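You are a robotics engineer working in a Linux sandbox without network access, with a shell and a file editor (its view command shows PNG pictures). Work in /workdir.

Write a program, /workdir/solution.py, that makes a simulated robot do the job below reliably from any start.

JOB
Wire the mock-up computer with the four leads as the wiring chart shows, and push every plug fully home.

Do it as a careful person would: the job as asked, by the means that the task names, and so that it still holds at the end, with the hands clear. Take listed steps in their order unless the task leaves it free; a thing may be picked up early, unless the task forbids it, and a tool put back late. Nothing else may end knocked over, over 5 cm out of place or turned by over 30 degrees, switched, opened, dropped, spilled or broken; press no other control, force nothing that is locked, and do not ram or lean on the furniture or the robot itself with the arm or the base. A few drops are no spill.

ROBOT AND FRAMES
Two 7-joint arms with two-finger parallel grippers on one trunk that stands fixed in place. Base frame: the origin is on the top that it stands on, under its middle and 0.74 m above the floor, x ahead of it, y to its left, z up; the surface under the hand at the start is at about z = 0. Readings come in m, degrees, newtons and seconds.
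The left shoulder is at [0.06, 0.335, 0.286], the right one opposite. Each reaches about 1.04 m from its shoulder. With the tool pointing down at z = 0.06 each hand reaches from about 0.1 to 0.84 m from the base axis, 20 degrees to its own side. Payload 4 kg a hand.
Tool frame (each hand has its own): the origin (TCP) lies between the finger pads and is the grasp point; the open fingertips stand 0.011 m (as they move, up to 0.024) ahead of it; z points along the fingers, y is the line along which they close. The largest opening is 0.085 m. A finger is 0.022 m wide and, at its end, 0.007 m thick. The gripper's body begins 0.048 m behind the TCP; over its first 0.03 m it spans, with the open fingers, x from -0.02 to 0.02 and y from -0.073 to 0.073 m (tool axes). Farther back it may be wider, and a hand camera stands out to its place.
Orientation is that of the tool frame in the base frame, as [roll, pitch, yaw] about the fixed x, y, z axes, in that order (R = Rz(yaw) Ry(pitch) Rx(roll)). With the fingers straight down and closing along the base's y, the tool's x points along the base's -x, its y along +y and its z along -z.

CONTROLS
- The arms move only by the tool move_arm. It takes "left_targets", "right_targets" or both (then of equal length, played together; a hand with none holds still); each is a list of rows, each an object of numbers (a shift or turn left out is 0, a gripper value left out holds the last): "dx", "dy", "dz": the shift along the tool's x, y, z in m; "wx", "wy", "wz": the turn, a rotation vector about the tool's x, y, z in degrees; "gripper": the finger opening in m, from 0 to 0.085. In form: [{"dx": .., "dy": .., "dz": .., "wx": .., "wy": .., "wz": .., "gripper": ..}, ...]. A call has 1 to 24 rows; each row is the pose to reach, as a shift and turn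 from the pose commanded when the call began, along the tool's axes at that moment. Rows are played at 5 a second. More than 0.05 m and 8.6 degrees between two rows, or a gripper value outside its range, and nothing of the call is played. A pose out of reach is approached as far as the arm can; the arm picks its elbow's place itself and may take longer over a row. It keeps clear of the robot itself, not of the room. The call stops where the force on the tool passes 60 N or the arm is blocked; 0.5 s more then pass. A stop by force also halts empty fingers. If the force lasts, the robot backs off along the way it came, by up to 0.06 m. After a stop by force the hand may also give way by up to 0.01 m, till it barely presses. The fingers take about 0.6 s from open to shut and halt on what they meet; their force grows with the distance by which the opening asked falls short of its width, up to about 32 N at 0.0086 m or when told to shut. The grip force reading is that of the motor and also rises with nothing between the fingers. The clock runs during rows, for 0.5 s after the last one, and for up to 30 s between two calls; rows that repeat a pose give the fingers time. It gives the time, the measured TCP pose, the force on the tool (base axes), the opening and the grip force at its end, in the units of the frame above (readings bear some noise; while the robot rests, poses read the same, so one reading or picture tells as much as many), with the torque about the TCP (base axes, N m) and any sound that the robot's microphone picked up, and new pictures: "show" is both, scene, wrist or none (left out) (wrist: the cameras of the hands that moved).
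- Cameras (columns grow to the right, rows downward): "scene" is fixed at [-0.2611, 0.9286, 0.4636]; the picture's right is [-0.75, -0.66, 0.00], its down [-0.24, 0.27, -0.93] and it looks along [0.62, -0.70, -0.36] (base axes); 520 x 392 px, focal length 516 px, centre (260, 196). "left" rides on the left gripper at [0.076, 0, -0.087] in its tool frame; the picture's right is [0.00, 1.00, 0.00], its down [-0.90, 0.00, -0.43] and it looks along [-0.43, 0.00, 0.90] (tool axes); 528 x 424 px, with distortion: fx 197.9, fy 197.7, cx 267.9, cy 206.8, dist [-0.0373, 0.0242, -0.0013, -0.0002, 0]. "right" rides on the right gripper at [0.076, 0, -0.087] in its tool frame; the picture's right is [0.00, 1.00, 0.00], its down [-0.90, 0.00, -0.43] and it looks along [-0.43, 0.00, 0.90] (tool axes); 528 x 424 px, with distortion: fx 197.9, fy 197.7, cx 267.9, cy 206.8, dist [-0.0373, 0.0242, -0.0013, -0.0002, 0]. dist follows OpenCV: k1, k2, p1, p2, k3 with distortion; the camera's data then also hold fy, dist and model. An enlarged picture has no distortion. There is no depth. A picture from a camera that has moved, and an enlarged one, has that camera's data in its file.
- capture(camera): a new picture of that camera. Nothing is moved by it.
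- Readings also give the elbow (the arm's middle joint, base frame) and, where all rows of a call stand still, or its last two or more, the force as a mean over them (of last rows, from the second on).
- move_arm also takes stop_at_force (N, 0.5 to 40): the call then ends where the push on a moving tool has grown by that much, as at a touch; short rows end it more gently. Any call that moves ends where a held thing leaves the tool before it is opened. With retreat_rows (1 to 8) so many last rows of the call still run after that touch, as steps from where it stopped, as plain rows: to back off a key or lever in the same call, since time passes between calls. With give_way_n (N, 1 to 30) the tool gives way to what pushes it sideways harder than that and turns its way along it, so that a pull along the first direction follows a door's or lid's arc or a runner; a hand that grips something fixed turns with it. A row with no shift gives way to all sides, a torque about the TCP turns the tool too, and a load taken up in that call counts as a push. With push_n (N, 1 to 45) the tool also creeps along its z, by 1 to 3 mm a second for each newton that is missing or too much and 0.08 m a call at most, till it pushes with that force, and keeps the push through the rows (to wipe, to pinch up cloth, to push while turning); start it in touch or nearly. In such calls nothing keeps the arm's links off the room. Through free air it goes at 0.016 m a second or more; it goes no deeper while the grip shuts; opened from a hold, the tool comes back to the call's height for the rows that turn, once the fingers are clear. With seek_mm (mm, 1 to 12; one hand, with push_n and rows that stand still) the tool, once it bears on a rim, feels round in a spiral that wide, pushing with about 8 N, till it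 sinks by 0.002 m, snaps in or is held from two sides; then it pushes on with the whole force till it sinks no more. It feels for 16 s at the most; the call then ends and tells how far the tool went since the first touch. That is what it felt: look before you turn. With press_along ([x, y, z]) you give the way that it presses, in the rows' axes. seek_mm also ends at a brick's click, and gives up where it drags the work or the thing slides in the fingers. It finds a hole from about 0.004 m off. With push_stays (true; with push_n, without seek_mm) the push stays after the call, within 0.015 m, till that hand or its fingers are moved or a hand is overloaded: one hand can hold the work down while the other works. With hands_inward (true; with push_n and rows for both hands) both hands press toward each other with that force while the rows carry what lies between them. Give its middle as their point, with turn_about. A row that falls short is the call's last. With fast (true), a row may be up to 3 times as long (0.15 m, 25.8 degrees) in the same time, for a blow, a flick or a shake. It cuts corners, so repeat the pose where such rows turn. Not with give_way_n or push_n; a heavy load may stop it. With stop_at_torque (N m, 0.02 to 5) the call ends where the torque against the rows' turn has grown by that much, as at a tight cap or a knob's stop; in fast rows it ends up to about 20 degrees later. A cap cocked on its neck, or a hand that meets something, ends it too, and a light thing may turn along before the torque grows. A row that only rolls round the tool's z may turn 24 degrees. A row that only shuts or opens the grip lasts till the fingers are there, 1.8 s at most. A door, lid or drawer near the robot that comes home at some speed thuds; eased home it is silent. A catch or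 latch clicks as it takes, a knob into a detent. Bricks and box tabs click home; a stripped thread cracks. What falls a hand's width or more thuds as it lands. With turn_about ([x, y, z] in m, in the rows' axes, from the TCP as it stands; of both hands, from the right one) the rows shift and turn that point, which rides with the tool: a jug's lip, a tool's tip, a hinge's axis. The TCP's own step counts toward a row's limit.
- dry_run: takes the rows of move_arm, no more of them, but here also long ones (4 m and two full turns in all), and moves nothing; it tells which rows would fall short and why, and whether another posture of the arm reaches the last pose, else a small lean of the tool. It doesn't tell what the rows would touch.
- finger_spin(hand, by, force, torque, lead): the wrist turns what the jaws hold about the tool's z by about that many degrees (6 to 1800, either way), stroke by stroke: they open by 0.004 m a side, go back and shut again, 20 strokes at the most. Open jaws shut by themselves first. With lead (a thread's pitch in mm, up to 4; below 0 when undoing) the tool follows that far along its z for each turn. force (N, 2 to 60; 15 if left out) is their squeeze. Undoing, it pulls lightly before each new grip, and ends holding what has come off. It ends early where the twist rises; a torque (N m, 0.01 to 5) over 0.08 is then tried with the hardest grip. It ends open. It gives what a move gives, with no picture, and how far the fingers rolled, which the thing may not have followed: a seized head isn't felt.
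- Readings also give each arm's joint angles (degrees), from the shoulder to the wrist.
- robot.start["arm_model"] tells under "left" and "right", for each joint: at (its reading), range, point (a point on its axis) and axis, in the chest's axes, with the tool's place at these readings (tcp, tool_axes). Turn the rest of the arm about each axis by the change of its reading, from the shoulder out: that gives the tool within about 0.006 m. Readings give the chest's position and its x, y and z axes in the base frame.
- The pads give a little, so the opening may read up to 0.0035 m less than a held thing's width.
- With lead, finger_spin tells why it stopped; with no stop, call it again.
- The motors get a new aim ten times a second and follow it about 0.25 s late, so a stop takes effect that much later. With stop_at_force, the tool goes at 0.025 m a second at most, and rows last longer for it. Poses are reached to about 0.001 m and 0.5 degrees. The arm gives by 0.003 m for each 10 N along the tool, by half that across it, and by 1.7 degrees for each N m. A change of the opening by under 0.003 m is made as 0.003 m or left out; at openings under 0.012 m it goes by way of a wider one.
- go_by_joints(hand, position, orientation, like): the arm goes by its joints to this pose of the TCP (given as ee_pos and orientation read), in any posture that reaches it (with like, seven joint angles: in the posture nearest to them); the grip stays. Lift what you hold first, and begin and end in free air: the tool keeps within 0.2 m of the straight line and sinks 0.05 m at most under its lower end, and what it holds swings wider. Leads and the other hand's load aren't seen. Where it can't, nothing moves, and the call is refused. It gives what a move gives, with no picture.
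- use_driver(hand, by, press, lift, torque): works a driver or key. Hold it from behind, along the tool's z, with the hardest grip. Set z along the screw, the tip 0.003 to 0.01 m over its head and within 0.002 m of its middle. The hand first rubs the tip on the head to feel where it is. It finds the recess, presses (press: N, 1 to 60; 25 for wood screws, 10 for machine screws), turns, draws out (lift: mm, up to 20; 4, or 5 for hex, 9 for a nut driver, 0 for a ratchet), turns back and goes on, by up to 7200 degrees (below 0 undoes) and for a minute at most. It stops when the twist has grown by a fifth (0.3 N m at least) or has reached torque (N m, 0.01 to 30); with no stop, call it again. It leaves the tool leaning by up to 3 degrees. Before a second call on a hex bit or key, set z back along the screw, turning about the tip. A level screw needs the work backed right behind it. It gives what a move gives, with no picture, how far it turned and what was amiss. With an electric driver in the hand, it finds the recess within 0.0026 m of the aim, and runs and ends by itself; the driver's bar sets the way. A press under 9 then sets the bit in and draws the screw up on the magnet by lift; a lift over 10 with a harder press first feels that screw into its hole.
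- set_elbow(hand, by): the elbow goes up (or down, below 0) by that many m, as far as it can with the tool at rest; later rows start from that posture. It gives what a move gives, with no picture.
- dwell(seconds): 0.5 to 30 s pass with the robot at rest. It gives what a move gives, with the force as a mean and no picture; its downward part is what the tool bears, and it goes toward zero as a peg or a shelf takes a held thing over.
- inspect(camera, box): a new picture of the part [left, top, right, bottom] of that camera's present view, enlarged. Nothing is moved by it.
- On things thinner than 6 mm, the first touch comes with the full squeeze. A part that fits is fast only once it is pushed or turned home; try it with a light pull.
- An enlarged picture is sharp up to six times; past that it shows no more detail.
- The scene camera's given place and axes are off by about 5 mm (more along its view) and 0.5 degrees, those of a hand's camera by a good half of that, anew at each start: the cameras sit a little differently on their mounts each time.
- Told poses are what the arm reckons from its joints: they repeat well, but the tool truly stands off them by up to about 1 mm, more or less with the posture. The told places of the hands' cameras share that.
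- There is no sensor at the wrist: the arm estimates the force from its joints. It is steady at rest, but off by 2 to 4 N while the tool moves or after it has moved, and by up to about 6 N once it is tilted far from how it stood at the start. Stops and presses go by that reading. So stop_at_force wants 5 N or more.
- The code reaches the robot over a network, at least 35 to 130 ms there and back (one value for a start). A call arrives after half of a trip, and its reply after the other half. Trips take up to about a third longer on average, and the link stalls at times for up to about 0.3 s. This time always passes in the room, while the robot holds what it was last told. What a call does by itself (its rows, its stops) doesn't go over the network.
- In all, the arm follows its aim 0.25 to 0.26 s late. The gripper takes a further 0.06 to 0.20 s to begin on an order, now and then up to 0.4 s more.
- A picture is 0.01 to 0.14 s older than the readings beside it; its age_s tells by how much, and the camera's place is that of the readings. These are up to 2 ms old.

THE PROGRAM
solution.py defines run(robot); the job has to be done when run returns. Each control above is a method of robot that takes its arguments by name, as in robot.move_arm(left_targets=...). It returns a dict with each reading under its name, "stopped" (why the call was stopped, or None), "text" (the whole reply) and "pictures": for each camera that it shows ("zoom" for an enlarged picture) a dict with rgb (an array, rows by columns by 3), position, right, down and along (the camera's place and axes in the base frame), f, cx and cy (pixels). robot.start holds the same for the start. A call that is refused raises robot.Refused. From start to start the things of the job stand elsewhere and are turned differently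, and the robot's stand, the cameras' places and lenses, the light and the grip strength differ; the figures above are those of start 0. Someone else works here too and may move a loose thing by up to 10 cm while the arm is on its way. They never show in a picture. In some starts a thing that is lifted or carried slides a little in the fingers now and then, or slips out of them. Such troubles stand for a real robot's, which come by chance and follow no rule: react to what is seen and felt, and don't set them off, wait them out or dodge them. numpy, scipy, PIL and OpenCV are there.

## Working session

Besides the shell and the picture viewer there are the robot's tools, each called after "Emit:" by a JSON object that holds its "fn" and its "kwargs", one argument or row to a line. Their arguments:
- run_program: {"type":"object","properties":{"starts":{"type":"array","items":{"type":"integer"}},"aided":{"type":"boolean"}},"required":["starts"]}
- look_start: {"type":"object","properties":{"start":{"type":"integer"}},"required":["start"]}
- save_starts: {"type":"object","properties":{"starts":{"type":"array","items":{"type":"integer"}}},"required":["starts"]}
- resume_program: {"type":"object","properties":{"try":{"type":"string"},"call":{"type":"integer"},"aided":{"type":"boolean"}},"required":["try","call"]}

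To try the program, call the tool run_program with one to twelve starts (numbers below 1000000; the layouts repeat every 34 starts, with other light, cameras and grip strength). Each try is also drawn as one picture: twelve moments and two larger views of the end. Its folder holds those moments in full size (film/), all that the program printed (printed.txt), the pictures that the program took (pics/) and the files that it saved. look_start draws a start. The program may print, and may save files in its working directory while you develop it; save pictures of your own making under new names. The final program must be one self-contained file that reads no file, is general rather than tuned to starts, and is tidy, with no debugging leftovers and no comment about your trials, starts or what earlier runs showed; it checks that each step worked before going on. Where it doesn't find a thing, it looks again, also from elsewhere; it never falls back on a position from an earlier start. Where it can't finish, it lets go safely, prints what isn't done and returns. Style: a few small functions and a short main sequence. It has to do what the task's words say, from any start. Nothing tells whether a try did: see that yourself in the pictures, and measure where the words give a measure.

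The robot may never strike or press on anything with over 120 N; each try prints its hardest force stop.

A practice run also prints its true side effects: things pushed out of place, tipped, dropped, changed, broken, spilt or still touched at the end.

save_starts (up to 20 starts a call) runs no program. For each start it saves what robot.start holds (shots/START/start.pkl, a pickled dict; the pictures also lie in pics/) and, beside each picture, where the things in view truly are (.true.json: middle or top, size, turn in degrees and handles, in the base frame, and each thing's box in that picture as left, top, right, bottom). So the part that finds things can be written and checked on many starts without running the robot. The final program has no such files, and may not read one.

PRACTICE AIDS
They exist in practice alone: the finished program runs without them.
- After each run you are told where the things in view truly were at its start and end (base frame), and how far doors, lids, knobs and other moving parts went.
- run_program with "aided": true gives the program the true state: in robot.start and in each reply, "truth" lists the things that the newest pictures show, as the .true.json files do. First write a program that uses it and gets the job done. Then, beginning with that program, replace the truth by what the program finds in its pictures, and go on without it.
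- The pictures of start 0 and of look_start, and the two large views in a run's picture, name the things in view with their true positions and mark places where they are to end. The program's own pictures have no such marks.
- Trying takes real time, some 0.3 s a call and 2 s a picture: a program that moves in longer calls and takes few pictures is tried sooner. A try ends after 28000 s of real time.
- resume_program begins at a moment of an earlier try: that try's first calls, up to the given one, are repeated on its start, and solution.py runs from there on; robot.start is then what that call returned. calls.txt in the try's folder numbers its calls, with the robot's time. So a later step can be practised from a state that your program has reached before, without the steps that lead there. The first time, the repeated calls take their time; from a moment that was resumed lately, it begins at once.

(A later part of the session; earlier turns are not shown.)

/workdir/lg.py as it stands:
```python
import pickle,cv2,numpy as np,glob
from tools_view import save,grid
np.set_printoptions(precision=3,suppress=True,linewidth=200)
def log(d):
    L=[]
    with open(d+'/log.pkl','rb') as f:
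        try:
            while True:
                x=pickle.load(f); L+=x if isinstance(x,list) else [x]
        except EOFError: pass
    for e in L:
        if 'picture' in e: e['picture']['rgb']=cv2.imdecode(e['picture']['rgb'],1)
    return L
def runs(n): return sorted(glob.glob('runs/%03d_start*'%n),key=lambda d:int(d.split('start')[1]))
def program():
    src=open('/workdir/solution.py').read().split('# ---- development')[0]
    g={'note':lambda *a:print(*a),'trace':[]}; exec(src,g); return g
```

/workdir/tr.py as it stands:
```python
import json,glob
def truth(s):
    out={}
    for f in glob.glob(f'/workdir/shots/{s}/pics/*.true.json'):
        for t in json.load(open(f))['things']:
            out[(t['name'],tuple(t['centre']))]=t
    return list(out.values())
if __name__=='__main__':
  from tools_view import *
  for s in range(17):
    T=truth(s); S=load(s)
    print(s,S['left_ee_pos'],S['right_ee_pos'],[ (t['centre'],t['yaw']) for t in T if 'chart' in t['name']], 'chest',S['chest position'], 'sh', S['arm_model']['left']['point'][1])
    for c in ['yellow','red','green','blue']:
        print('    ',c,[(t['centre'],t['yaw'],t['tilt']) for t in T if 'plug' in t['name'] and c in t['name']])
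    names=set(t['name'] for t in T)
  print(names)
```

```bash
cd /workdir && cat src/c_hand.py src/dbg.py
```

```text
# ---------------------------------------------------------------- the arm

class Hand:
    """One arm, with the pose it was last told (aim) and its latest readings."""

    def __init__(self, robot, side):
        self.robot, self.side = robot, side
        self.read(robot.start)
        self.aim = self.pose
        self.lens = robot.start['pictures'][side]
        axes = np.transpose([self.lens[key] for key in ('right', 'down', 'along')])
        self.camera = self.pose.inv() * Pose(self.lens['position'], Rot.from_matrix(axes))
        self.mount, self.wood = np.zeros(6), None

    def read(self, reply):
        turn = rot('xyz', reply[self.side + '_orientation'])
        self.pose = Pose(reply[self.side + '_ee_pos'], turn)
        self.force = np.array(reply[self.side + '_ft_force'])
        self.opening = reply[self.side + '_gripper_width']
        self.snapped = any(line.startswith('heard') and 'snap' in line for line in reply['text'].splitlines())
        self.stopped = reply.get('stopped') or ('short by' in reply['text'] and 'out of reach') or ''

    def play(self, poses, grip=None, **options):
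        """Plays the poses as rows; tells whether it got through them."""
        for first in range(0, len(poses), 24):
            steps = [self.aim.inv() * pose for pose in poses[first:first + 24]]
            rows = [dict(zip(('dx', 'dy', 'dz', 'wx', 'wy', 'wz'),
                             np.r_[step.at, step.turn.as_rotvec(degrees=True)].tolist())) for step in steps]
            if grip is not None:
                rows[0]['gripper'] = float(grip)
            self.read(self.robot.move_arm(**{self.side + '_targets': rows}, **options))
            self.aim = self.pose if self.stopped else self.aim * steps[-1]
            if self.stopped:
                return False
        return True

    def move(self, *goals, step=.03, hold=1, **options):
        """Goes through the goals on straight lines; tells whether it arrived."""
        poses = [self.aim]
        for goal in goals:
            start = poses[-1]
            shift, turn = goal.at - start.at, (goal.turn * start.turn.inv()).as_rotvec()
            count = int(max(np.linalg.norm(shift) / step, np.degrees(np.linalg.norm(turn)) / 7)) + 1
            poses += [Pose(start.at + part * shift, Rot.from_rotvec(part * turn) * start.turn)
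                      for part in np.arange(1, count + 1) / count]
        played = self.play(poses[1:] + poses[-1:] * hold, **options)
        miss, self.aim = goals[-1].inv() * self.pose, self.pose
        return played and np.linalg.norm(miss.at) < 7 * MM and miss.turn.magnitude() < np.radians(4)

    def travel(self, goal, **options):
        """Goes to a pose in free air, or above it, and over the zone that is too near the shoulder."""
        start = self.aim
        turn = (goal.turn * start.turn.inv()).as_rotvec()
        way = [Pose(start.at + part * (goal.at - start.at), Rot.from_rotvec(part * turn) * start.turn)
               for part in np.linspace(0, 1, 2 + int(np.linalg.norm(goal.at - start.at) / .06))[1:]]
        return self.move(*[pose + headroom(pose) * Z for pose in way], **options)

    def squeeze(self, opening):
        self.play([self.aim] * 4, grip=opening)

    def take_posture(self):
        """Turns the wrist over: in that posture the arm reaches the whole rig."""
        for start, goal in product((.3, .2, .1), (.05, .12, -.02)):
            self.move(Pose([.33, start, .36], down()))
            try:
                self.read(self.robot.go_by_joints(hand=self.side, position=[.33, goal, .33],
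                                                  orientation=[180, 0, 180], like=POSTURE))
            except self.robot.Refused:
                continue
            self.aim = self.pose
            return
        raise Setback('the arm found no way into its working posture')

    def look(self, box=None):
        if box is None:
            return View(self.robot.capture(camera=self.side)['pictures'][self.side], self.mount, self.wood)
        return View(self.robot.inspect(camera=self.side, box=box)['pictures']['zoom'], self.mount, self.wood)

    def look_at(self, point, radius):
        """An enlarged picture of what lies within about that radius of the point."""
        camera = self.pose * self.camera
        right, below, along = camera.turn.as_matrix().T
        view = View(dict(self.lens, position=camera.at, right=right, down=below, along=along), self.mount)
        size = np.array(self.lens['rgb'].shape[1::-1])
        half = np.clip(radius * view.scale(point), 35, 200) * size / size[1]
        middle = np.clip(view.project(point), half, size - half)
        return self.look(np.r_[middle - half, middle + half].round().astype(int).tolist())




# ---- development logging (not part of the final program)
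import pickle as _pickle, inspect as _inspect
LIMIT = 520
np.set_printoptions(precision=3, suppress=True, linewidth=200)
_look = Hand.look
def _logged_look(self, box=None):
    view = _look(self, box)
    names = [f.function for f in _inspect.stack(0)[1:6] if f.function not in ('look_at', '<listcomp>')]
    pic = dict(view.picture); pic['rgb'] = cv2.imencode('.png', pic['rgb'])[1]
    with open('log.pkl', 'ab') as f:
        _pickle.dump(dict(tag=names[0], by=names[1], picture=pic, mount=self.mount.copy(), wood=self.wood, at=self.pose.at, turn=self.pose.turn.as_quat(), opening=self.opening, truth=self.robot.truth, call=self.robot.calls), f)
    return view
Hand.look = _logged_look
class Spy:
    def __init__(self, robot):
        self._robot, self.calls, self.truth, self.last = robot, 0, None, robot.start
        self.start, self.Refused = robot.start, robot.Refused
    def __getattr__(self, name):
        f = getattr(self._robot, name)
        def call(**kw):
            self.calls += 1
            r = f(**kw)
            if 'left_joint angles' in r:
                self.last = r
                why = [l for l in r['text'].splitlines() if 'out of reach' in l]
                who = '<'.join(f.function for f in _inspect.stack(0)[1:7] if f.function not in ('play', 'move', '<genexpr>', '<listcomp>', 'wire', 'work_on', 'run'))[:30]
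                with open('moves.txt', 'a') as out:
                    out.write(('%d %.0f %s %s %s q%s f%s o%.1f %s %s\n' % (self.calls, r['time'], who, np.round(np.array(r['left_ee_pos']) * 1000).astype(int).tolist(), np.round((rot('xyz', r['left_orientation']) * down().inv()).as_euler('xyz', degrees=True)).astype(int).tolist(), np.round(r['left_joint angles']).astype(int).tolist(), np.round(r['left_ft_force']).astype(int).tolist(), r['left_gripper_width'] * 1000, why[0][58:200] if why else '', r.get('stopped') or '')).replace(', ', ' '))
                if why: note('   [call %d %s]' % (self.calls, why[0][58:200]))
            if 'truth' in r: self.truth = r['truth']
            if r.get('stopped'): note('   [call %d stopped: %s]' % (self.calls, r['stopped'][:90]))
            h = [l for l in r['text'].splitlines() if l.startswith('heard') and 'snap' not in l]
            if h: note('   [call %d %s]' % (self.calls, h))
            if self.calls > LIMIT: raise SystemExit
            return r
        return call
_run = run
def run(robot):
    try: _run(Spy(robot))
    except SystemExit: print('LIMIT')
trace = []
def note(*a):
    with open('notes.txt', 'a') as f:
        f.write(' '.join(' '.join(str(np.round(x, 3 if np.abs(x).max() < 1 else 1) if isinstance(x, np.ndarray) else round(x, 2) if isinstance(x, float) else x).split()) for x in a) + '\n')
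_print = print
def print(*a):
    note(*a); _print(*a)
```

```bash
cd /workdir && cat src/d_job.py
```

```text
# ---------------------------------------------------------------- looking around

def find_rig(hand):
    """The rig's rough pose, from above."""
    for y in (.2, .35, .05):
        hand.travel(Pose([.32, y, .36], down(lean=12)))
        view = hand.look()
        bench = lattice(span(.25, .34, .005), span(.07, .35, .005), 0)
        hand.wood = view.wood = np.median(sample(view.rgb, view.project(bench)), (0, 1))
        rig, fit = match_rig(view, [.43, .2, 0], (.14, .32), 4 * MM)
        if fit > .2:
            hand.travel(Pose(rig([-.09, 0, .27]), down()))
            rig, fit = match_rig(hand.look(), rig.at, (.025, .025), MM)
        if fit > .3:
            yield rig


def measure_rig(hand):
    """The rig's exact pose from close views of its sockets, which also calibrate the camera."""
    stations = ((0, .10, .06), (-30, .05, .07), (30, .05, .07), (0, .01, .07))
    for rough in find_rig(hand):
        rig, sightings, hand.mount = rough, [], np.zeros(6)
        for socket, (heading, back, up) in zip(SOCKET_Y, stations[:1] + stations * 2):
            middle = socket_pose(rig, socket).at
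            hand.travel(Pose(middle, down(heading)) * Pose([back, 0, -up]))
            view = hand.look_at(middle, .03)
            found, fit = match_socket(view, rig, socket, .014 if len(sightings) < 2 else .005)
            note('socket', socket, (found - middle) * 1000, round(fit, 2))
            if fit > .8:
                sightings.append((socket, view.picture, view.project(found)))
                rig, hand.mount = adjust(rough, sightings)
        note('rig', rough.at, rig.at * 1000, rig.angles(), hand.mount[:3] * 1000, np.degrees(hand.mount[3:]))
        if len(sightings) >= 6:
            return rig
    raise Setback('the rig was not found')


def under_loop(colour, points, margin):
    """Whether points (rig's frame) lie in or by the loop that this lead makes once it is wired."""
    left, right = (SOCKET_Y[socket] for socket in LEADS[colour].sockets)
    across = np.abs(points[..., 1] - (left + right) / 2) / ((left - right) / 2 + margin)
    back = np.clip(-points[..., 0] - .04, 0, None) / (LEADS[colour].loop - .04 + margin)
    return across ** 1.7 + back ** 1.7 < 1


def grown(mask, cells):
    return cv2.dilate(np.uint8(mask > .5), cv2.getStructuringElement(cv2.MORPH_ELLIPSE, (2 * cells + 1,) * 2))


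class Bench:
    """A map of the leads in front of the rig, and the loose plugs in it (rig's frame)."""
    STEP = 2 * MM

    def __init__(self, hand, rig, wired, shift):
        self.rig, self.wired = rig, wired
        self.cells = lattice(span(-.35, -.012, self.STEP), span(-.42, .42, self.STEP), .006)
        self.maps = {colour: np.zeros(self.cells.shape[:2], np.float32) for colour in LEADS}
        for side in (1, -1):
            hand.travel(Pose(rig(shift + [-.10, side * .17, .25]), down()), grip=OPEN)
            hand.aim = hand.pose
            view, points = hand.look_at(rig([-.15, side * .19, 0]), .2), rig(self.cells)
            for colour, lead in LEADS.items():
                seen = view.shows(colour, points) * ((self.cells[..., 1] > 0) == (side > 0))
                for socket in wired & set(lead.sockets):
                    seen[in_line_with(view, colour, socket_pose(rig, socket), points, 4 * MM)] = 0
                self.maps[colour] += seen
        self.plugs = {colour: self.find_plugs(colour) for colour in LEADS}
        self.loose = [colour for colour in LEADS if len(self.empty(colour)) == 2]

    def empty(self, colour):
        return [socket for socket in LEADS[colour].sockets if socket not in self.wired]

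    def find_plugs(self, colour):
        wanted, plugs = len(self.empty(colour)), []
        if wanted:
            fit, heading = match_plug(self.maps[colour], self.STEP, LEADS[colour].width, span(-180, 170, 10))
            fit[self.cells[..., 0] > -.022] = 0
        while len(plugs) < wanted and fit.max() > .4:
            cell = np.unravel_index(fit.argmax(), fit.shape)
            plugs.append(plug_at(self.cells[cell], heading[cell]))
            note('   seen', colour, self.cells[cell][:2], heading[cell], round(float(fit.max()), 2))
            for x in (-.015, -.03):
                fit[np.linalg.norm(self.cells - plugs[-1]([x, 0, 0]), axis=-1) < .014] = 0
        return plugs

    def side_of(self, colour, plug):
        """A lead is bent like a hairpin: 1 for its left plug, -1 for its right one."""
        rest = [other.at for other in self.plugs[colour] if other is not plug] or self.cells[self.maps[colour] > .5]
        return 1 if plug.inv()(rest)[:, 1].mean() < 0 else -1

    def crosses(self, top, below):
        """Whether the one lead is seen to cut the other one in pieces."""
        _, pieces, sizes, _ = cv2.connectedComponentsWithStats(np.uint8(self.maps[below] > .5))
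        _, joints = cv2.connectedComponents(grown(self.maps[top], 2) & grown(self.maps[below], 6))
        both = (pieces > 0) & (joints > 0) & (sizes[pieces, cv2.CC_STAT_AREA] >= 8)
        return len(set(zip(joints[both], pieces[both]))) > len(set(joints[both]))

    def on_top_of(self, colour):
        return [other for other in self.loose
                if other != colour and self.crosses(other, colour) and not self.crosses(colour, other)]

    def in_the_way(self, colour):
        """The loose leads that lie on this one, or of which it would cover every plug once it is wired."""
        covered = [other for other in self.loose if other != colour and self.plugs[other]
                   and all(under_loop(colour, plug(SPINE), .025).any() for plug in self.plugs[other])]
        return list(dict.fromkeys(self.on_top_of(colour) + covered))

    def clutter(self, colours, points):
        """For each set of points, the share of them that those leads take up."""
        taken = np.float32(sum(self.maps[colour] for colour in colours) + np.zeros(self.cells.shape[:2]))
        return sample(taken, (points - self.cells[0, 0])[..., 1::-1] / self.STEP).mean(1)

    def awkward(self, colour, spots, heading):
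        """How awkward it is to pick a plug from each of those spots: near the robot, or among cables."""
        x, y, _ = self.rig(spots).T
        cost = 4 * np.clip(.28 - np.hypot(x - SHOULDER[0], y - SHOULDER[1]), 0, None)
        cost += 4 * np.clip(.22 - np.hypot(x, y), 0, None)
        for size in (.018, .03):
            patch = rot('z', heading).apply(lattice(span(-size, size, 3 * MM), span(-size, size, 3 * MM), 0).reshape(-1, 3))
            cost += self.clutter(set(LEADS) - {colour}, spots[:, None] + patch)
        return cost

    def landing(self, colour, socket, side):
        """The cost of the best spot for a lead's second plug while its first goes into that socket, and the spot."""
        offsets = lattice(span(-.12, -.07, .01), span(.04, .14, .01), 0).reshape(-1, 3)
        spots = offsets * [1, -side, 1] + SOCKET_Y[socket] * Y
        cost = self.awkward(colour, spots, -30 * side) + np.linalg.norm(offsets - [-.08, .07, 0], axis=1)
        return cost.min(), spots[cost.argmin()]

    def free_spot(self, colour, plug, heading):
        """A pose nearby where that plug is easier to pick up."""
        lead, start = LEADS[colour], plug(MIDDLE)
        spots = lattice(span(-.18, -.06, .01), span(-.27, .3, .01), lead.height / 2).reshape(-1, 3)
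        cost = np.abs(np.linalg.norm(spots - start, axis=1) - .03) + self.awkward(colour, spots, heading)
        ends = [other(MIDDLE) for other in self.plugs[colour]]
        ends += [[-.03, SOCKET_Y[socket], 0] for socket in self.wired & set(lead.sockets)]
        for end in ends:
            if np.linalg.norm(end - start) > .015:
                gap = np.linalg.norm(spots - end, axis=1)
                cost += 20 * np.clip(.055 - gap, 0, None) + (gap > .24)
        return plug_at(spots[cost.argmin()], heading)

    def parking_spot(self, colour, plug, side):
        """A pose for that plug where its whole lead lies clear of the robot, the loose leads and the loops to come."""
        spots = lattice(span(-.26, -.06, .01), span(-.3, .3, .01), LEADS[colour].height / 2).reshape(-1, 3)
        hairpin = lattice(span(-.185, .025, .005), -side * span(-.013, LEGS + .013, .005), 0).reshape(-1, 3)
        others, choices = [other for other in LEADS if other != colour], []
        for heading in (0, -25, 25, -50, 50, -75, 75):
            turn = rot('z', heading)
            area = spots[:, None] + turn.apply(hairpin)
            cost = abs(heading) / 400 + .2 * np.linalg.norm(spots - plug(MIDDLE), axis=1)
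            cost += np.minimum(.5, 50 * self.clutter(set(others) & set(self.loose), area))
            cost += 3 * ((np.abs(area[..., 1]) > .32) | (area[..., 0] > -.035)).any(1)
            for foot in FEET:
                cost += 3 * (np.linalg.norm(area - self.rig.inv()(foot), axis=-1) < .09).any(1)
            for end in (spots, spots + turn.apply([0, -side * LEGS, 0])):
                cost += self.awkward(colour, end, heading) / 2
                for other, margin in product(others, (.025, .045)):
                    if self.empty(other):
                        cost += .2 * under_loop(other, end[:, None] + turn.apply(SPINE - MIDDLE), margin).any(1)
            choices.append((cost.min(), plug_at(spots[cost.argmin()], heading)))
        note('   parking cost', min(c[0] for c in choices))
        return min(choices, key=lambda choice: choice[0])[1]


def look_closely(hand, colour, plug):
    """The plug's exact pose and the cables around it, from three views."""
    middle, views = plug([-.03, 0, 0]) * [1, 1, 0], []
    for station in ([-.02, .05, .2], [-.11, 0, .2], [-.02, -.05, .2]):
        hand.travel(Pose(middle + station - down().apply(hand.camera.at), down()))
        views.append(hand.look_at(middle, .06))
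    plug, fit = measure_plug(views, colour, plug(MIDDLE))
    note('  close', colour, plug.at * 1000, plug.angles(), round(fit, 2))
    if fit < .45:
        raise Setback(f'the {colour} plug is not where it was seen')
    return plug, cable_points(views, colour, plug)


# ---------------------------------------------------------------- picking up and putting down

Grasp = namedtuple('Grasp', 'cost tool held width direct')


def hits_rig(rig, wired, tool, opening):
    """Whether the hand would touch the rig there, or on its way down a plug that is already wired."""
    corners = np.r_[lattice((-.011, .011), (-.007 - opening / 2, .007 + opening / 2), (FINGERTIP, -.01)).reshape(-1, 3),
                    lattice((-.02, .02), (-.06, .06), -.045).reshape(-1, 3),
                    lattice((-.04, .10), (-.04, .04), -.08).reshape(-1, 3)]
    tool = rig.inv() * tool
    x, _, z = tool(corners).T
    if ((x > -.016) & (z < .018) | (x > -.003) & (z < .067) | (x > .035) & (z < .14)).any():
        return True
    across = [SOCKET_Y[socket] + side * LEADS[COLOUR_AT[socket]].width / 2 for socket in wired for side in (1, -1)]
    x, y, z = tool.inv()(lattice(span(-.045, 0, .015), across, (.01, .025, .04)).reshape(-1, 3)).T
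    return ((np.abs(x) < .018) & (np.abs(y) < opening / 2 + .016 + .7 * np.clip(.012 - z, 0, None))).any()


def grasp_at(hold, width, about, lean, tilt, raised):
    """The tool's pose for a grip there, leaning along the plug and tilted across it."""
    on_body, slope = width > CABLE, np.radians(lean)
    depth = ((2.5 - 2 * raised) * MM if on_body else 2 * MM) - .011 * abs(np.sin(slope))
    back = np.clip(-.029 * np.tan(slope), 0, .009) * (about == 0)
    tool = hold * Pose([-back, 0, -depth], rot('x', tilt) * down(about, lean)) * Pose([0, 0, -FINGERTIP])
    tips = lattice((-.011, .011), (-.011 - width / 2, .011 + width / 2), FINGERTIP)
    return tool + Z * max(0, MM - tool(tips)[..., 2].min())


def plan_grasp(bench, colour, plug, cables, socket, by_cable):
    """The best grasp: on the body, fit for plugging in if possible, else on a free stretch of the cable."""
    lead, best, options = LEADS[colour], Grasp(np.inf, *[None] * 4), []
    quarters, roll = divmod(plug.angles()[0] + 45, 90)
    best_tilt = np.sign(roll - 45) * 12 * (abs(roll - 45) > 28)
    plug = Pose(plug.at, rot('xyz', plug.angles() * [0, 1, 1]))
    holds = [(plug * Pose(MIDDLE), lead.height if quarters % 2 else lead.width, 10 * by_cable)]
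    holds += [(hold, CABLE, 4 + .2 * index) for index, hold in enumerate(follow_cable(cables[colour], plug))]
    for (hold, width, cost), about, lean, tilt, raised in product(
            holds, (0, 180), range(-36, 37, 4), range(-12, 13, 4), (0, 1)):
        if width > CABLE or abs(tilt) < 5 and not raised:
            cost += about / 180 + .02 * abs(lean) + .1 * abs(tilt - best_tilt) + .3 * raised
            options.append((cost, hold, width, about, lean, tilt, raised))
    for cost, hold, width, about, lean, tilt, raised in sorted(options, key=lambda option: option[0]):
        if cost >= best.cost:
            break
        tool, opening = grasp_at(hold, width, about, lean, tilt, raised), width + 8 * MM
        heading = (hold.angles()[2] + about + 180) % 360 - 180
        if (not -165 < heading < min(100, 95 + 100 * tool.at[1]) or headroom(tool)
                or hits_rig(bench.rig, bench.wired, tool, opening)):
            continue
        held = tool.inv() * plug * Pose([0, 0, 0], rot('x', tilt))
        direct = (width == lead.width and about == 0 and -18 < lean < 10
                  and not headroom(tool_for(bench.rig, socket, held, STANDOFF)))
        x, y, z = tool.inv()(np.concatenate([cables[c] for c in LEADS if width > CABLE or c != colour])).T
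        touched = (np.abs(x) < .012) & (np.abs(y) < opening / 2 + 6 * MM) & (z < FINGERTIP + CABLE / 2)
        cost += .5 * touched.sum() + 2 * (not direct)
        if cost < best.cost:
            best, why = Grasp(cost, tool, held, width, direct), (about, lean, tilt, raised, int(touched.sum()))
    if best.tool: note('  grasp', best.cost, best.width * 1000, best.direct, why)
    return best


def take(hand, grasp):
    """Grips the plug; tells where it sits in the tool's frame."""
    tool = grasp.tool
    above = tool + .015 * Z
    if not (hand.travel(tool + .09 * Z, grip=grasp.width + 8 * MM) and hand.move(above) and hand.move(above)):
        raise Setback('the hand did not get over the plug')
    hand.move(tool, step=5 * MM, stop_at_force=8)
    if hand.pose.at[2] - tool.at[2] > 2.5 * MM:
        raise Setback('something is in the way of the fingers')
    held = hand.pose.inv() * tool * grasp.held
    hand.squeeze(0)
    note('  took', round(hand.opening * 1000, 1), (held.at - grasp.held.at) * 1000)
    if not holding(hand, grasp.width):
        raise Setback('the fingers did not close on the plug')
    return Pose(held.at * [1, 0, 1] + grasp.held.at * Y, grasp.held.turn)


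def holding(hand, width):
    return -3 * MM < hand.opening - width < 2.5 * MM


def aloft(tool):
    """The tool so high above that pose that a lead hangs clear. Far from the shoulder it leans outward."""
    outward = (tool.at - SHOULDER) * [1, 1, 0]
    reach = np.linalg.norm(outward)
    lean = Rot.from_rotvec(np.cross(outward / reach, Z) * np.clip(100 * (reach - .42), 0, 25), degrees=True)
    return Pose([*tool.at[:2], .42], lean * down(tool.angles()[2] + 180))


def fly(hand, held, landing, side):
    """Lifts the whole lead by the held plug and lowers it until its other plug touches down at the landing."""
    ahead = (hand.pose * held).turn.apply(X) * .08
    ahead[0] = max(ahead[0], .28 - hand.pose.at[0])
    top, high = aloft(hand.pose + ahead), aloft(landing * Pose([.072, side * .067, 0]) * held.inv())
    if not (hand.move(hand.pose + .07 * Z) and hand.move(top, stop_at_force=12)):
        raise Setback('the lead did not come free')
    if not (hand.travel(high, hold=5) and hand.move(high + -.15 * Z, step=.02)):
        raise Setback('the lead did not get to its place')


def put_down(hand, spot, held, lift):
    """Carries what the hand holds to the spot, that far above the bench, and lowers it."""
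    tool = spot * held.inv()
    hand.move(Pose(hand.pose.at + Z * max(0, tool.at[2] + lift - hand.pose.at[2]), hand.pose.turn))
    hand.travel(tool + lift * Z)
    hand.move(tool + min(lift, .015) * Z)
    hand.move(tool + MM * Z, step=5 * MM, stop_at_force=8)


def let_go(hand):
    """Opens the fingers a little and rises clear."""
    hand.squeeze(min(OPEN, hand.opening + 8 * MM))
    hand.move(hand.pose + Z * np.clip(.13 - hand.pose.at[2], 0, None))


def park(hand, bench, colour, end, held):
    """Lays the whole lead down where it is in no other one's way."""
    spot = bench.rig * bench.parking_spot(colour, end.plug, end.side)
    note('  park', colour, (bench.rig.inv() * spot)(MIDDLE), spot.angles()[2], end.side)
    fly(hand, held, spot * Pose([0, -end.side * LEGS, 0]), end.side)
    put_down(hand, spot, held, .06)


def set_aside(hand, bench, colour, end, held):
    """Moves a plug to where it can be picked up well: lifted by its body, or dragged by its cable."""
    lead, heading, lift, roll = LEADS[colour], end.plug.angles()[2], 4 * MM, 0
    if end.grasp.width > CABLE:
        backwards = held.turn.apply(X)[0] > 0
        heading, lift = 30 if backwards else np.clip(heading, -30, 30), .06
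        roll = 40 * end.side * (end.grasp.width != lead.width)
    spot = bench.free_spot(colour, end.plug, heading) * Pose([0, 0, 7 * MM * bool(roll)], rot('x', roll))
    note('  aside', colour, spot(MIDDLE), heading, lift, roll)
    put_down(hand, bench.rig * spot, held, lift)


# ---------------------------------------------------------------- plugging in

def tool_for(rig, socket, held, gap):
    """The tool's pose with the held plug's tip that far in front of the socket."""
    return socket_pose(rig, socket) * Pose([-gap - LEADS[COLOUR_AT[socket]].tip, 0, 0]) * held.inv()


def check_hold(hand, colour, held):
    """Where the plug sits in the fingers now: it may have slid."""
    if not holding(hand, LEADS[colour].width):
        raise Setback(f'the {colour} plug slipped out')
    expected = hand.pose * held
    views = [hand.look_at(expected(MIDDLE), .028)]
    firm, firm_fit = fit_plug(views, colour, expected, (1.5, 1.5, .3, .3, 1, 1.5), hidden=(-.0265, -.0015))
    slid, slid_fit = fit_plug(views, colour, expected, (5, 1.5, 3, .5, 10, 1.5), hidden=(-.0265, -.0015))
    for name, p, f in (('firm', firm, firm_fit), ('slid', slid, slid_fit)): note('  ', name, (expected.inv() * p).at * 1000, (expected.inv() * p).angles(), round(f, 2))
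    plug = slid if slid_fit > firm_fit + .12 else firm
    if max(firm_fit, slid_fit) < .5 or (expected.inv() * plug).turn.magnitude() > np.radians(20):
        raise Setback(f'the {colour} plug sits badly in the fingers')
    return hand.pose.inv() * plug


def push(hand, touch, inward, tip):
    """Pushes the plug in from just before the touching pose; tells whether it went home.

    The arm gives under the load, so each step turns the tool back and yields to side forces."""
    home, side = False, np.zeros(3)
    for _ in range(24):
        turn = touch.turn * hand.pose.turn.inv() * hand.aim.turn
        if not hand.play([Pose(hand.aim.at + 2.5 * MM * inward + .2 * MM * side, turn)] * 2):
            break
        load, depth = -hand.force @ inward, (hand.pose.at - touch.at) @ inward
        side = (hand.force + load * inward) * (load > 5)
        trace.append((round(depth * 1000, 1), round(load), *side[1:].round().astype(int).tolist()))
        home = hand.snapped or (depth > tip - 2 * MM and load > 28)
        if home or load > (34 if depth > 2 * MM else 20):
            break
    note('   push', home, ' '.join('%s/%s(%s,%s)' % t for t in trace)); trace.clear()
    hand.move(hand.pose)
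    return home


def plug_in(hand, rig, socket, held):
    """Aims the held plug at the socket and pushes it home, feeling around the aim if it misses."""
    colour, inward = COLOUR_AT[socket], rig.turn.apply(X)
    for offset in ((0, 0), (0, 1.8), (0, -1.8), (1.5, 0), (-1.5, 0), (0, 3.6), (0, -3.6)):
        hand.move(tool_for(rig, socket, held, STANDOFF))
        held = check_hold(hand, colour, held)
        if not hand.move(tool_for(rig, socket, held, .008)):
            raise Setback(f'the hand did not get to {socket}')
        middle = socket_pose(rig, socket).at
        found, fit = match_socket(hand.look_at(middle, .025), rig, socket, 2.5 * MM)
        note('   aim', offset, (found - middle) * 1000, round(fit, 2))
        touch = tool_for(rig, socket, held, 0) + (found - middle) * (fit > .8) + np.r_[0, offset] * MM
        hand.move(touch + -4 * MM * inward)
        hand.move(touch + -1.5 * MM * inward)
        if push(hand, touch, inward, LEADS[colour].tip):
            return
    raise Setback(f'the {colour} plug does not go into {socket}')


def plug_in_socket(hand, rig, socket):
    """The pose of the plug that sticks in that socket, if there is one."""
    colour, seat = COLOUR_AT[socket], socket_pose(rig, socket)
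    for heading in (0, 20, -20):
        hand.travel(Pose(seat([-.025, 0, .085]), down(heading)), grip=.05)
        view = hand.look_at(seat(MIDDLE), .035)
        if view.shows(colour, seat(lattice(span(-.038, -.016, MM), span(-.003, .003, MM), 0))).mean() < .3:
            break
        for gap in (2 * MM, 9 * MM):
            plug, fit = fit_plug([view], colour, seat * Pose([-gap, 0, 0]), (4, 1, .3, 1, 2, 3), hidden=(-.012, 1))
            note('  home?', socket, (seat.inv() * plug).at * 1000, (seat.inv() * plug).angles(), round(fit, 2))
            if fit > .6:
                return plug
    return None


def is_home(hand, rig, socket):
    """Looks whether the socket's plug is fully home; one that stands out is pushed in again."""
    for again in (True, True, False):
        plug = plug_in_socket(hand, rig, socket)
        if plug is None or (socket_pose(rig, socket).inv() * plug).at[0] > -2.8 * MM:
            return plug is not None
        if again:
            tool = plug * Pose([-.017, 0, .021], down(lean=-4))
            grasp = Grasp(0, tool, tool.inv() * plug, LEADS[COLOUR_AT[socket]].width, True)
            with suppress(Setback):
                plug_in(hand, rig, socket, take(hand, grasp))
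            let_go(hand)
    return False


def connect(hand, bench, colour, end, held):
    """Takes the held plug to its socket and plugs it in; a lead's first plug brings the whole lead along."""
    rig = bench.rig
    if colour in bench.loose:
        _, landing = bench.landing(colour, end.socket, end.side)
        note('  landing', landing)
        fly(hand, held, rig * plug_at(landing, 0), end.side)
    clear = hand.pose + .07 * Z * (colour not in bench.loose)
    if not (hand.move(clear) and hand.travel(tool_for(rig, end.socket, held, STANDOFF) + .05 * Z)):
        raise Setback(f'the {colour} plug did not get to {end.socket}')
    plug_in(hand, rig, end.socket, held)


# ---------------------------------------------------------------- the job

End = namedtuple('End', 'plug side socket grasp')


def next_lead(bench, setbacks, parkings):
    """The lead to work on, and whether it only has to make way. One that gives trouble is put off."""
    unfinished = [colour for colour in LEADS if bench.empty(colour)]
    colour = min(unfinished, key=lambda colour: (setbacks[colour] // 4, colour in bench.loose,
                                                 len(bench.in_the_way(colour))))
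    for other in bench.in_the_way(colour):
        other = (bench.on_top_of(other) + [other])[0]
        if parkings[other] < 3:
            return other, True
    return colour, False


def choose_end(hand, bench, colour, attempt):
    """The lead's handiest plug, with its socket and a grasp. Each new attempt goes about it in another way."""
    sockets, ends, inspected = bench.empty(colour), [], []
    for plug in bench.plugs[colour]:
        side = bench.side_of(colour, plug)
        ends.append(End(plug, side, sockets[0 if side > 0 else -1], None))

    def cost(end):
        loops = [other for other in LEADS if other != colour and not bench.empty(other)]
        return (sum(under_loop(other, end.plug(SPINE), .015).any() for other in loops)
                + bench.awkward(colour, end.plug(MIDDLE)[None], end.plug.angles()[2])[0]
                + bench.landing(colour, end.socket, end.side)[0])

    for end in sorted(ends, key=cost, reverse=attempt % 2 == 1):
        plug, cables = look_closely(hand, colour, bench.rig * end.plug)
        grasp = plan_grasp(bench, colour, plug, cables, end.socket, by_cable=attempt % 4 == 3)
        if grasp.tool is not None:
            inspected.append(end._replace(plug=bench.rig.inv() * plug, grasp=grasp))
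        if grasp.cost < 1.2:
            break
    if not inspected:
        raise Setback(f'no {colour} plug is in sight and in reach')
    return min(inspected, key=lambda end: end.grasp.cost)


def work_on(hand, bench, colour, make_way, attempt):
    """One step for this lead: it is parked, or one of its plugs is laid ready or plugged in."""
    end = choose_end(hand, bench, colour, attempt)
    flies = colour in bench.loose and end.grasp.width > CABLE
    if end.grasp.direct and not make_way:
        step = connect
    elif flies and (make_way or abs(end.plug.angles()[2]) > 70 or end.grasp.width != LEADS[colour].width):
        step = park
    else:
        step = set_aside
    note('  ->', step.__name__, end.socket, end.side)
    held = take(hand, end.grasp)
    try:
        step(hand, bench, colour, end, held)
    except Setback:
        if hand.opening > 2 * MM and 'left the tool' not in (hand.stopped or ''):
            hand.move(hand.pose + X * min(0, -.06 - bench.rig.inv()(hand.pose.at)[0]))
            put_down(hand, bench.rig * bench.free_spot(colour, bench.rig.inv() * hand.pose * held, 0), held, .07)
        raise
    let_go(hand)
    if step is connect:
        if not is_home(hand, bench.rig, end.socket):
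            raise Setback(f'the {colour} plug did not stay in {end.socket}')
        bench.wired.add(end.socket)


def wire(hand, rig, wired):
    """Works through the leads, looking anew before each step, and checks every plug at the end."""
    setbacks, parkings = Counter(), Counter()
    shifts = np.array([(0, 0, 0), (-.05, .06, .03), (-.05, -.06, .03)])
    for _ in range(50):
        bench = Bench(hand, rig, wired, shifts[sum(setbacks.values()) % 3])
        colour, make_way = next_lead(bench, setbacks, parkings)
        note('==', colour, 'PARK' if make_way else 'WIRE', 'call', hand.robot.calls, 't', hand.robot.last['time'], {c: bench.in_the_way(c) for c in bench.loose})
        parkings[colour] += make_way
        try:
            work_on(hand, bench, colour, make_way, setbacks[colour])
        except Setback as setback:
            print(f'Trying again: {setback}.')
            setbacks[colour] += 1
            let_go(hand)
            wired |= {socket for socket in bench.empty(colour) if is_home(hand, rig, socket)}
        if len(wired) == len(SOCKET_Y):
            wired -= {socket for socket in sorted(wired, key=SOCKET_Y.get) if not is_home(hand, rig, socket)}
        if len(wired) == len(SOCKET_Y):
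            return


def run(robot):
    hand, wired = Hand(robot, 'left'), set()
    try:
        Hand(robot, 'right').move(Pose([.25, -.5, .42], down(-40)))
        hand.take_posture()
        wire(hand, measure_rig(hand), wired)
    except (Setback, robot.Refused) as trouble:
        print(f'Giving up: {trouble}.')
        let_go(hand)
    hand.travel(Pose([.3, hand.pose.at[1], .3], down()), grip=OPEN)
    missing = [socket for socket in SOCKET_Y if socket not in wired]
    print('Not done: no plug is home in ' + ', '.join(missing) + '.' if missing else 'All eight plugs are home.')
```

```bash
cd /workdir && ls; ls tries 2>/dev/null | head -100; cat src/e7.py; cat ortho.py; cat land.py
```

```text
build.sh
colstat.py
e1.py
e2.py
geo.py
hand.py
k2.py
k3.py
kin.py
land.py
lay.py
lg.py
m12.pkl
off.py
ortho.py
pics
probe_lib.py
qs.py
runs
sh2.py
shots
show.py
sim.py
solution.py
src
start0
t1.py
t10.py
t11.py
t12.py
t13.py
t14.py
t2.py
t3.py
t4.py
t5.py
t6.py
t7.py
t8.py
t9.py
tools_view.py
tr.py
v
vis.py

LIMIT=2000
def run(robot):
    robot=Spy(robot)
    hand = Hand(robot,'left')
    right=Hand(robot,'right'); right.move(Pose([.25,-.5,.42],down(-40)))
    hand.take_posture()
    rig=measure_rig(hand)
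    for colour in ('blue','yellow','green'):
        bench=Bench(hand,rig,set(),np.zeros(3))
        p=max(bench.plugs[colour],key=lambda p:p.at[1])
        plug,cables=look_closely(hand,colour,rig*p)
        held=take(hand,plan_grasp(bench,colour,plug,cables,'DRIVE DATA',False))
        def tool(x,y,z): return rig*plug_at([x,y,z],0)*held.inv()
        def snap(tag,T):
            r=robot.capture(camera='left'); P=[t for t in r['truth'] if colour in t['name'] and 'plug' in t['name'] and t['centre'][2]<.04]
            if not P: P=[t for t in robot.capture(camera='scene')['truth'] if colour in t['name'] and 'plug' in t['name'] and t['centre'][2]<.04]
            note('T',colour,tag,[(np.round((rig.inv()(t['centre'])-T)*1000).astype(int).tolist()[:2],round((t['yaw']+270)%360-180),t.get('foot_top_z',[0,0])[1]) for t in P], hand.stopped[:30])
        hand.move(hand.pose+.07*Z,aloft(hand.pose+.08*X))
        for d,e,z0 in ((0,0,.33),(.1,0,.33),(.15,0,.33),(.2,0,.33),(.25,0,.33),(.15,-.08,.33),(.2,-.08,.33),(.2,0,.24),(.2,-.08,.24),(.15,0,.15)):
            T=np.array([-.04,-.25,0]) if d else np.array([-.04,-.17,0])
            hand.travel(aloft(tool(*T)),hold=6)
            top=hand.pose
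            hand.move(top+(z0+.021-.42)*Z,step=.02)
            hand.move(tool(T[0]+e-.02,T[1]+d,.06),step=.02,hold=3)
            snap((d,e,z0),T)
            hand.move(aloft(tool(-.04,-.2,0)))
        hand.travel(aloft(tool(-.04,.2,0)))
        put_down(hand,rig*plug_at([-.1,.28 if colour=='blue' else .17,.006],0),held,.08); let_go(hand)
import sys,re
from lg import *
G=program(); View,sample,lattice,span=G['View'],G['sample'],G['lattice'],G['span']
def maps(d,a=0,b=9999,step=.0016):
    L=[e for e in log(d) if e['tag'] in('__init__','survey') and a<=e['call']<=b]
    N=open(d+'/notes.txt').read()
    r=re.findall(r'rig \[.*?\] \[ *([-\d.]+) +([-\d.]+)',N)[-1]; rig=np.array([float(r[0]),float(r[1]),0])/1000
    cells=lattice(span(.02,-.31,-step),span(.33,-.36,-step),.006); out=[]
    for e,f in zip(L[::2],L[1::2]):
        if e['at'][1]<f['at'][1]: e,f=f,e
        ims=[sample(np.float32(x['picture']['rgb']),View(x['picture'],x['mount']).project(cells+rig)) for x in (e,f)]
        im=np.ascontiguousarray(np.where(cells[...,1:2]>0,*ims).astype(np.uint8))
        c=((rig[1]+.33-.335)/step,(rig[0]+.02-.06)/step); cv2.circle(im,(int(c[0]),int(c[1])),int(.26/step),(255,255,255),1)
        call=max(e['call'],f['call']); m=re.search(r'== (\w+ [\w ]+?) call %d '%call,N)
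        cv2.putText(im,'s%s %d %s'%(d.split('start')[1],call,m.group(1) if m else ''),(3,im.shape[0]-5),0,.45,(0,0,0),1); out.append(im)
    return out
if __name__=='__main__':
    ims=[]
    for arg in sys.argv[2:]:
        s,*ab=arg.split(':'); ims+=maps('runs/%03d_start%s'%(int(sys.argv[1]),s),*map(int,ab))
    save('s',grid(ims,4)); print(len(ims))
import re,sys
from lg import *
for d in runs(int(sys.argv[1])):
    N=open(d+'/notes.txt').read().splitlines()
    for i,l in enumerate(N):
        if l.startswith(('landing','park ')):
            j=next(k for k in range(i,-1,-1) if N[k].startswith('->')); c=N[next(k for k in range(j,-1,-1) if N[k].startswith('=='))].split()[1]
            g=N[next(k for k in range(j,-1,-1) if N[k].startswith('grasp'))].split('(')[1]
            e=next((k for k in range(i,len(N)) if N[k].startswith('==')),len(N))
            print(d.split('start')[1],N[j][3:],'('+g,l,'=>',[x[5:] for x in N[i:e] if x.startswith('seen '+c)],[x for x in N[i:e] if 'call' in x or 'Trying' in x])
```

View /workdir/start0/pics/000_scene.png

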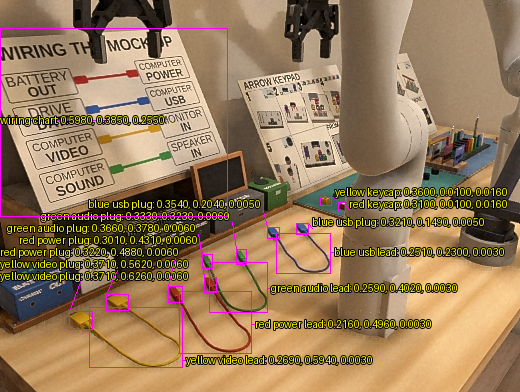

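```bash
cd /workdir && cat sim.py; cat off.py; cat lay.py; cat lg.py
```

```text
from off import *
from tr import truth
from collections import Counter
import time
rot,plug_at,MIDDLE,LEADS,SY,span,lattice=[G[k] for k in 'rot plug_at MIDDLE LEADS SOCKET_Y span lattice'.split()]
G['note']=lambda *a: costs.append(round(a[1],2)) if 'parking' in a[0] else None
def hair(L,R):
    a=L([-.13,0,0]); b=R([-.13,0,0]); m=(a+b)/2; u=(a-b)/2; v=-(L.turn.apply([1,0,0]))*.06
    t=np.linspace(0,np.pi,12)[:,None]
    return np.r_[[L.at],m+u*np.cos(t)+v*np.sin(t),[R.at]]
def loop(c):
    l,r=[SY[s] for s in LEADS[c].sockets]; t=np.linspace(-1,1,30)
    return np.r_[[[0,r,0]],np.c_[-.04-(LEADS[c].loop-.04)*(1-abs(t)**1.7)**(1/1.7),(l+r)/2+t*(l-r)/2,0*t],[[0,l,0]]]
class Sim(G['Bench']):
    def __init__(s,rig,wired,state):
        s.rig,s.wired=rig,wired; s.cells=lattice(span(-.35,-.012,.002),span(-.42,.42,.002),.006)
        im=np.zeros(s.cells.shape[:2],np.uint8); px=lambda P:np.int32(((np.array(P)-s.cells[0,0])[...,1::-1]/.002).round())
        for c,pl in state.items():
            k=list(LEADS).index(c)+1
            cv2.polylines(im,[px(hair(*pl) if pl else loop(c))],False,k,2)
            for p in pl: cv2.fillConvexPoly(im,px(p([[0,w*LEADS[c].width/2,0] for w in (1,-1)]+[[-.029,w*LEADS[c].width/2,0] for w in(-1,1)])),k)
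        s.maps={c:np.float32(im==i+1) for i,c in enumerate(LEADS)}; s.plugs={c:list(state[c]) for c in LEADS}
        s.loose=[c for c in LEADS if state[c]]
ims=[]
for st in map(int,sys.argv[1:]):
    T=truth(st); c=([t['centre'] for t in T if 'wiring chart' in t['name']]+[[.598,.235]])[0]; rig=Pose([c[0]-.178,c[1],0])
    state={}; costs=[]
    order=sorted(LEADS,key=lambda c:max([t['centre'][2] for t in T if c in t['name'] and 'lead' in t['name']]+[0]))
    for c in order:
        P=[plug_at(np.array(t['centre'])-rig.at,t['yaw']+90) for t in T if c in t['name'] and 'plug' in t['name']]
        if len(P)==1: P.append(P[0]*Pose([0,.064,0]))
        state[c]=sorted(P,key=lambda p:-P[0].inv()(p.at)[1])
    if any(len(p)!=2 for p in state.values()): print(st,'incomplete'); continue
    wired=set(); par=Counter(); out=[]; t=time.time()
    while len(wired)<8:
        b=Sim(rig,wired,state); c,way=G['next_lead'](b,Counter(),par); pl=state.pop(c)
        if way:
            par[c]+=1; p=b.parking_spot(c,pl[0],1); state[c]=[p,p*Pose([0,-.064,0])]; out.append('p%s(%.2f)'%(c[0],costs[-1]))
            im=draw(Sim(rig,wired,state),.75); cv2.putText(im,'%d '%st+' '.join(o.split('(')[0] for o in out),(3,im.shape[0]-5),0,.45,(0,0,0),1); im[-1]=0; im[:,-1]=0
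        else: state[c]=[]; wired|=set(LEADS[c].sockets); out.append(c[0].upper())
    if par: ims.append(im)
    print(st,rig.at[:2].round(2),' '.join(out),round(time.time()-t))
save('s',grid(ims,6))
import re,sys
from lg import *
G=program(); G['note']=lambda *a:None
Pose,View=G['Pose'],G['View']
class Fake:
    def __init__(s,pair): s.pair=list(pair); s.pose=None
    def travel(s,*a,**k): pass
    def look_at(s,*a):
        e=s.pair.pop(0); return View(e['picture'],e['mount'],e['wood'])
def rig_of(d):
    N=''.join(open(f).read() for f in glob.glob(d+'/notes.txt')+glob.glob(d+'/printed.txt'))
    r=re.findall(r'rig \[.*?\] \[ *([-\d.]+) +([-\d.]+)',N)[-1]
    return Pose([float(r[0])/1000,float(r[1])/1000,0])
def surveys(d):
    L=[e for e in log(d) if e['tag'] in('__init__','survey')]
    for e,f in zip(L[::2],L[1::2]):
        if e['at'][1]<f['at'][1]: e,f=f,e
        yield e,f
def bench(d,pair,wired=set()): return G['Bench'](Fake(pair),rig_of(d),set(wired),np.zeros(3))
COL={'yellow':(230,190,0),'red':(220,30,30),'green':(30,150,40),'blue':(40,80,230)}
def draw(b,k=1.3):
    im=np.full(b.cells.shape[:2]+(3,),235,np.uint8)
    for c in COL: im[b.maps[c]>.5]=COL[c]
    return cv2.resize(np.ascontiguousarray(im[::-1,::-1][:,40:-30]),None,fx=k,fy=k,interpolation=cv2.INTER_NEAREST)
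from tr import truth
from lg import *
COL={'y':(230,190,0),'r':(220,30,30),'g':(30,150,40),'b':(40,80,230)}
ims=[]
order=[]
for s in range(34):
    T=truth(s)
    c=([t['centre'] for t in T if 'chart' in t['name']]+[[0.598,0.035]])[0]
    order.append((round(c[1],2),-round(c[0],2),s,T,c))
for _,_,s,T,c in sorted(order,key=lambda o:o[:3]):
    rig=np.array([c[0]-.178,c[1]]); st=.0026
    im=np.full((int(.35/st),int(.72/st),3),235,np.uint8)
    px=lambda p:(int((rig[1]+.36-p[1])/st),int((rig[0]+.02-p[0])/st))
    cv2.circle(im,px((.06,.335)),int(.26/st),(170,170,170),1); cv2.circle(im,px((.06,.335)),int(.06/st),(120,120,120),-1); cv2.circle(im,px((0,0)),int(.06/st),(120,120,120),-1)
    for y,k in ((.177,'b'),(-.157,'y'),(.031,'y'),(.069,'b'),(.244,'r'),(.107,'r'),(-.045,'g'),(-.277,'g')): cv2.circle(im,px(rig+[0,y]),3,COL[k],-1)
    leads=[t for t in T if 'lead' in t['name']]
    for t in sorted(leads,key=lambda t:(t['centre'][2],t['top_z'])):
        k=t['name'][0]; P=[p for p in T if 'plug' in p['name'] and p['name'][0]==k]
        C=np.array(t['corners'])[:,:2]
        mid=(C[2]+C[3])/2; d=mid-(C[0]+C[1])/2; apex=mid+d/np.linalg.norm(d)*.012
        pts=np.array([px(p) for p in (C[1],C[2],apex,C[3],C[0])])
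        cv2.polylines(im,[pts],False,(255,255,255),4); cv2.polylines(im,[pts],False,COL[k],2)
        for p in P:
            a=np.radians(p['yaw']+90); u=np.array([np.cos(a),np.sin(a)])*.02; m=np.array(p['centre'][:2])
            cv2.line(im,px(m-u),px(m+u*.7),COL[k],int(p['size'][0]/st))
    cv2.putText(im,'%d  '%s+' '.join('%s%d/%d'%(t['name'][0],t['centre'][2]*1000,t['top_z']*1000) for t in leads),(2,im.shape[0]-4),0,.38,(0,0,0),1)
    im[:,-1]=0; im[-1]=0; ims.append(im)
save('s',grid(ims,6))
import pickle,cv2,numpy as np,glob
from tools_view import save,grid
np.set_printoptions(precision=3,suppress=True,linewidth=200)
def log(d):
    L=[]
    with open(d+'/log.pkl','rb') as f:
        try:
            while True:
                x=pickle.load(f); L+=x if isinstance(x,list) else [x]
        except EOFError: pass
    for e in L:
        if 'picture' in e: e['picture']['rgb']=cv2.imdecode(e['picture']['rgb'],1)
    return L
def runs(n): return sorted(glob.glob('runs/%03d_start*'%n),key=lambda d:int(d.split('start')[1]))
def program():
    src=open('/workdir/solution.py').read().split('# ---- development')[0]
    g={'note':lambda *a:print(*a),'trace':[]}; exec(src,g); return g
```

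```bash
cd /workdir && python lay.py && cp v/s.png v/lay.png && ls runs | cut -d_ -f1 | sort | uniq -c | tr '\n' ' ' && for d in runs/017_start*; do echo $d $(tail -n 1 $d/printed.txt | cut -c1-150) $(grep -c Trying $d/printed.txt); done; nproc
```

```text
      1 002       1 004       1 005       1 006       2 007       1 008       1 009       1 010       1 011       8 012       3 013       1 014       8 015       1 016       6 017       1 018       6 019       1 020 runs/017_start0 All eight plugs are home. 0
runs/017_start1 All eight plugs are home. 0
runs/017_start15 LIMIT 14
runs/017_start25 LIMIT 5
runs/017_start3 LIMIT 12
runs/017_start9 All eight plugs are home. 0
2
```

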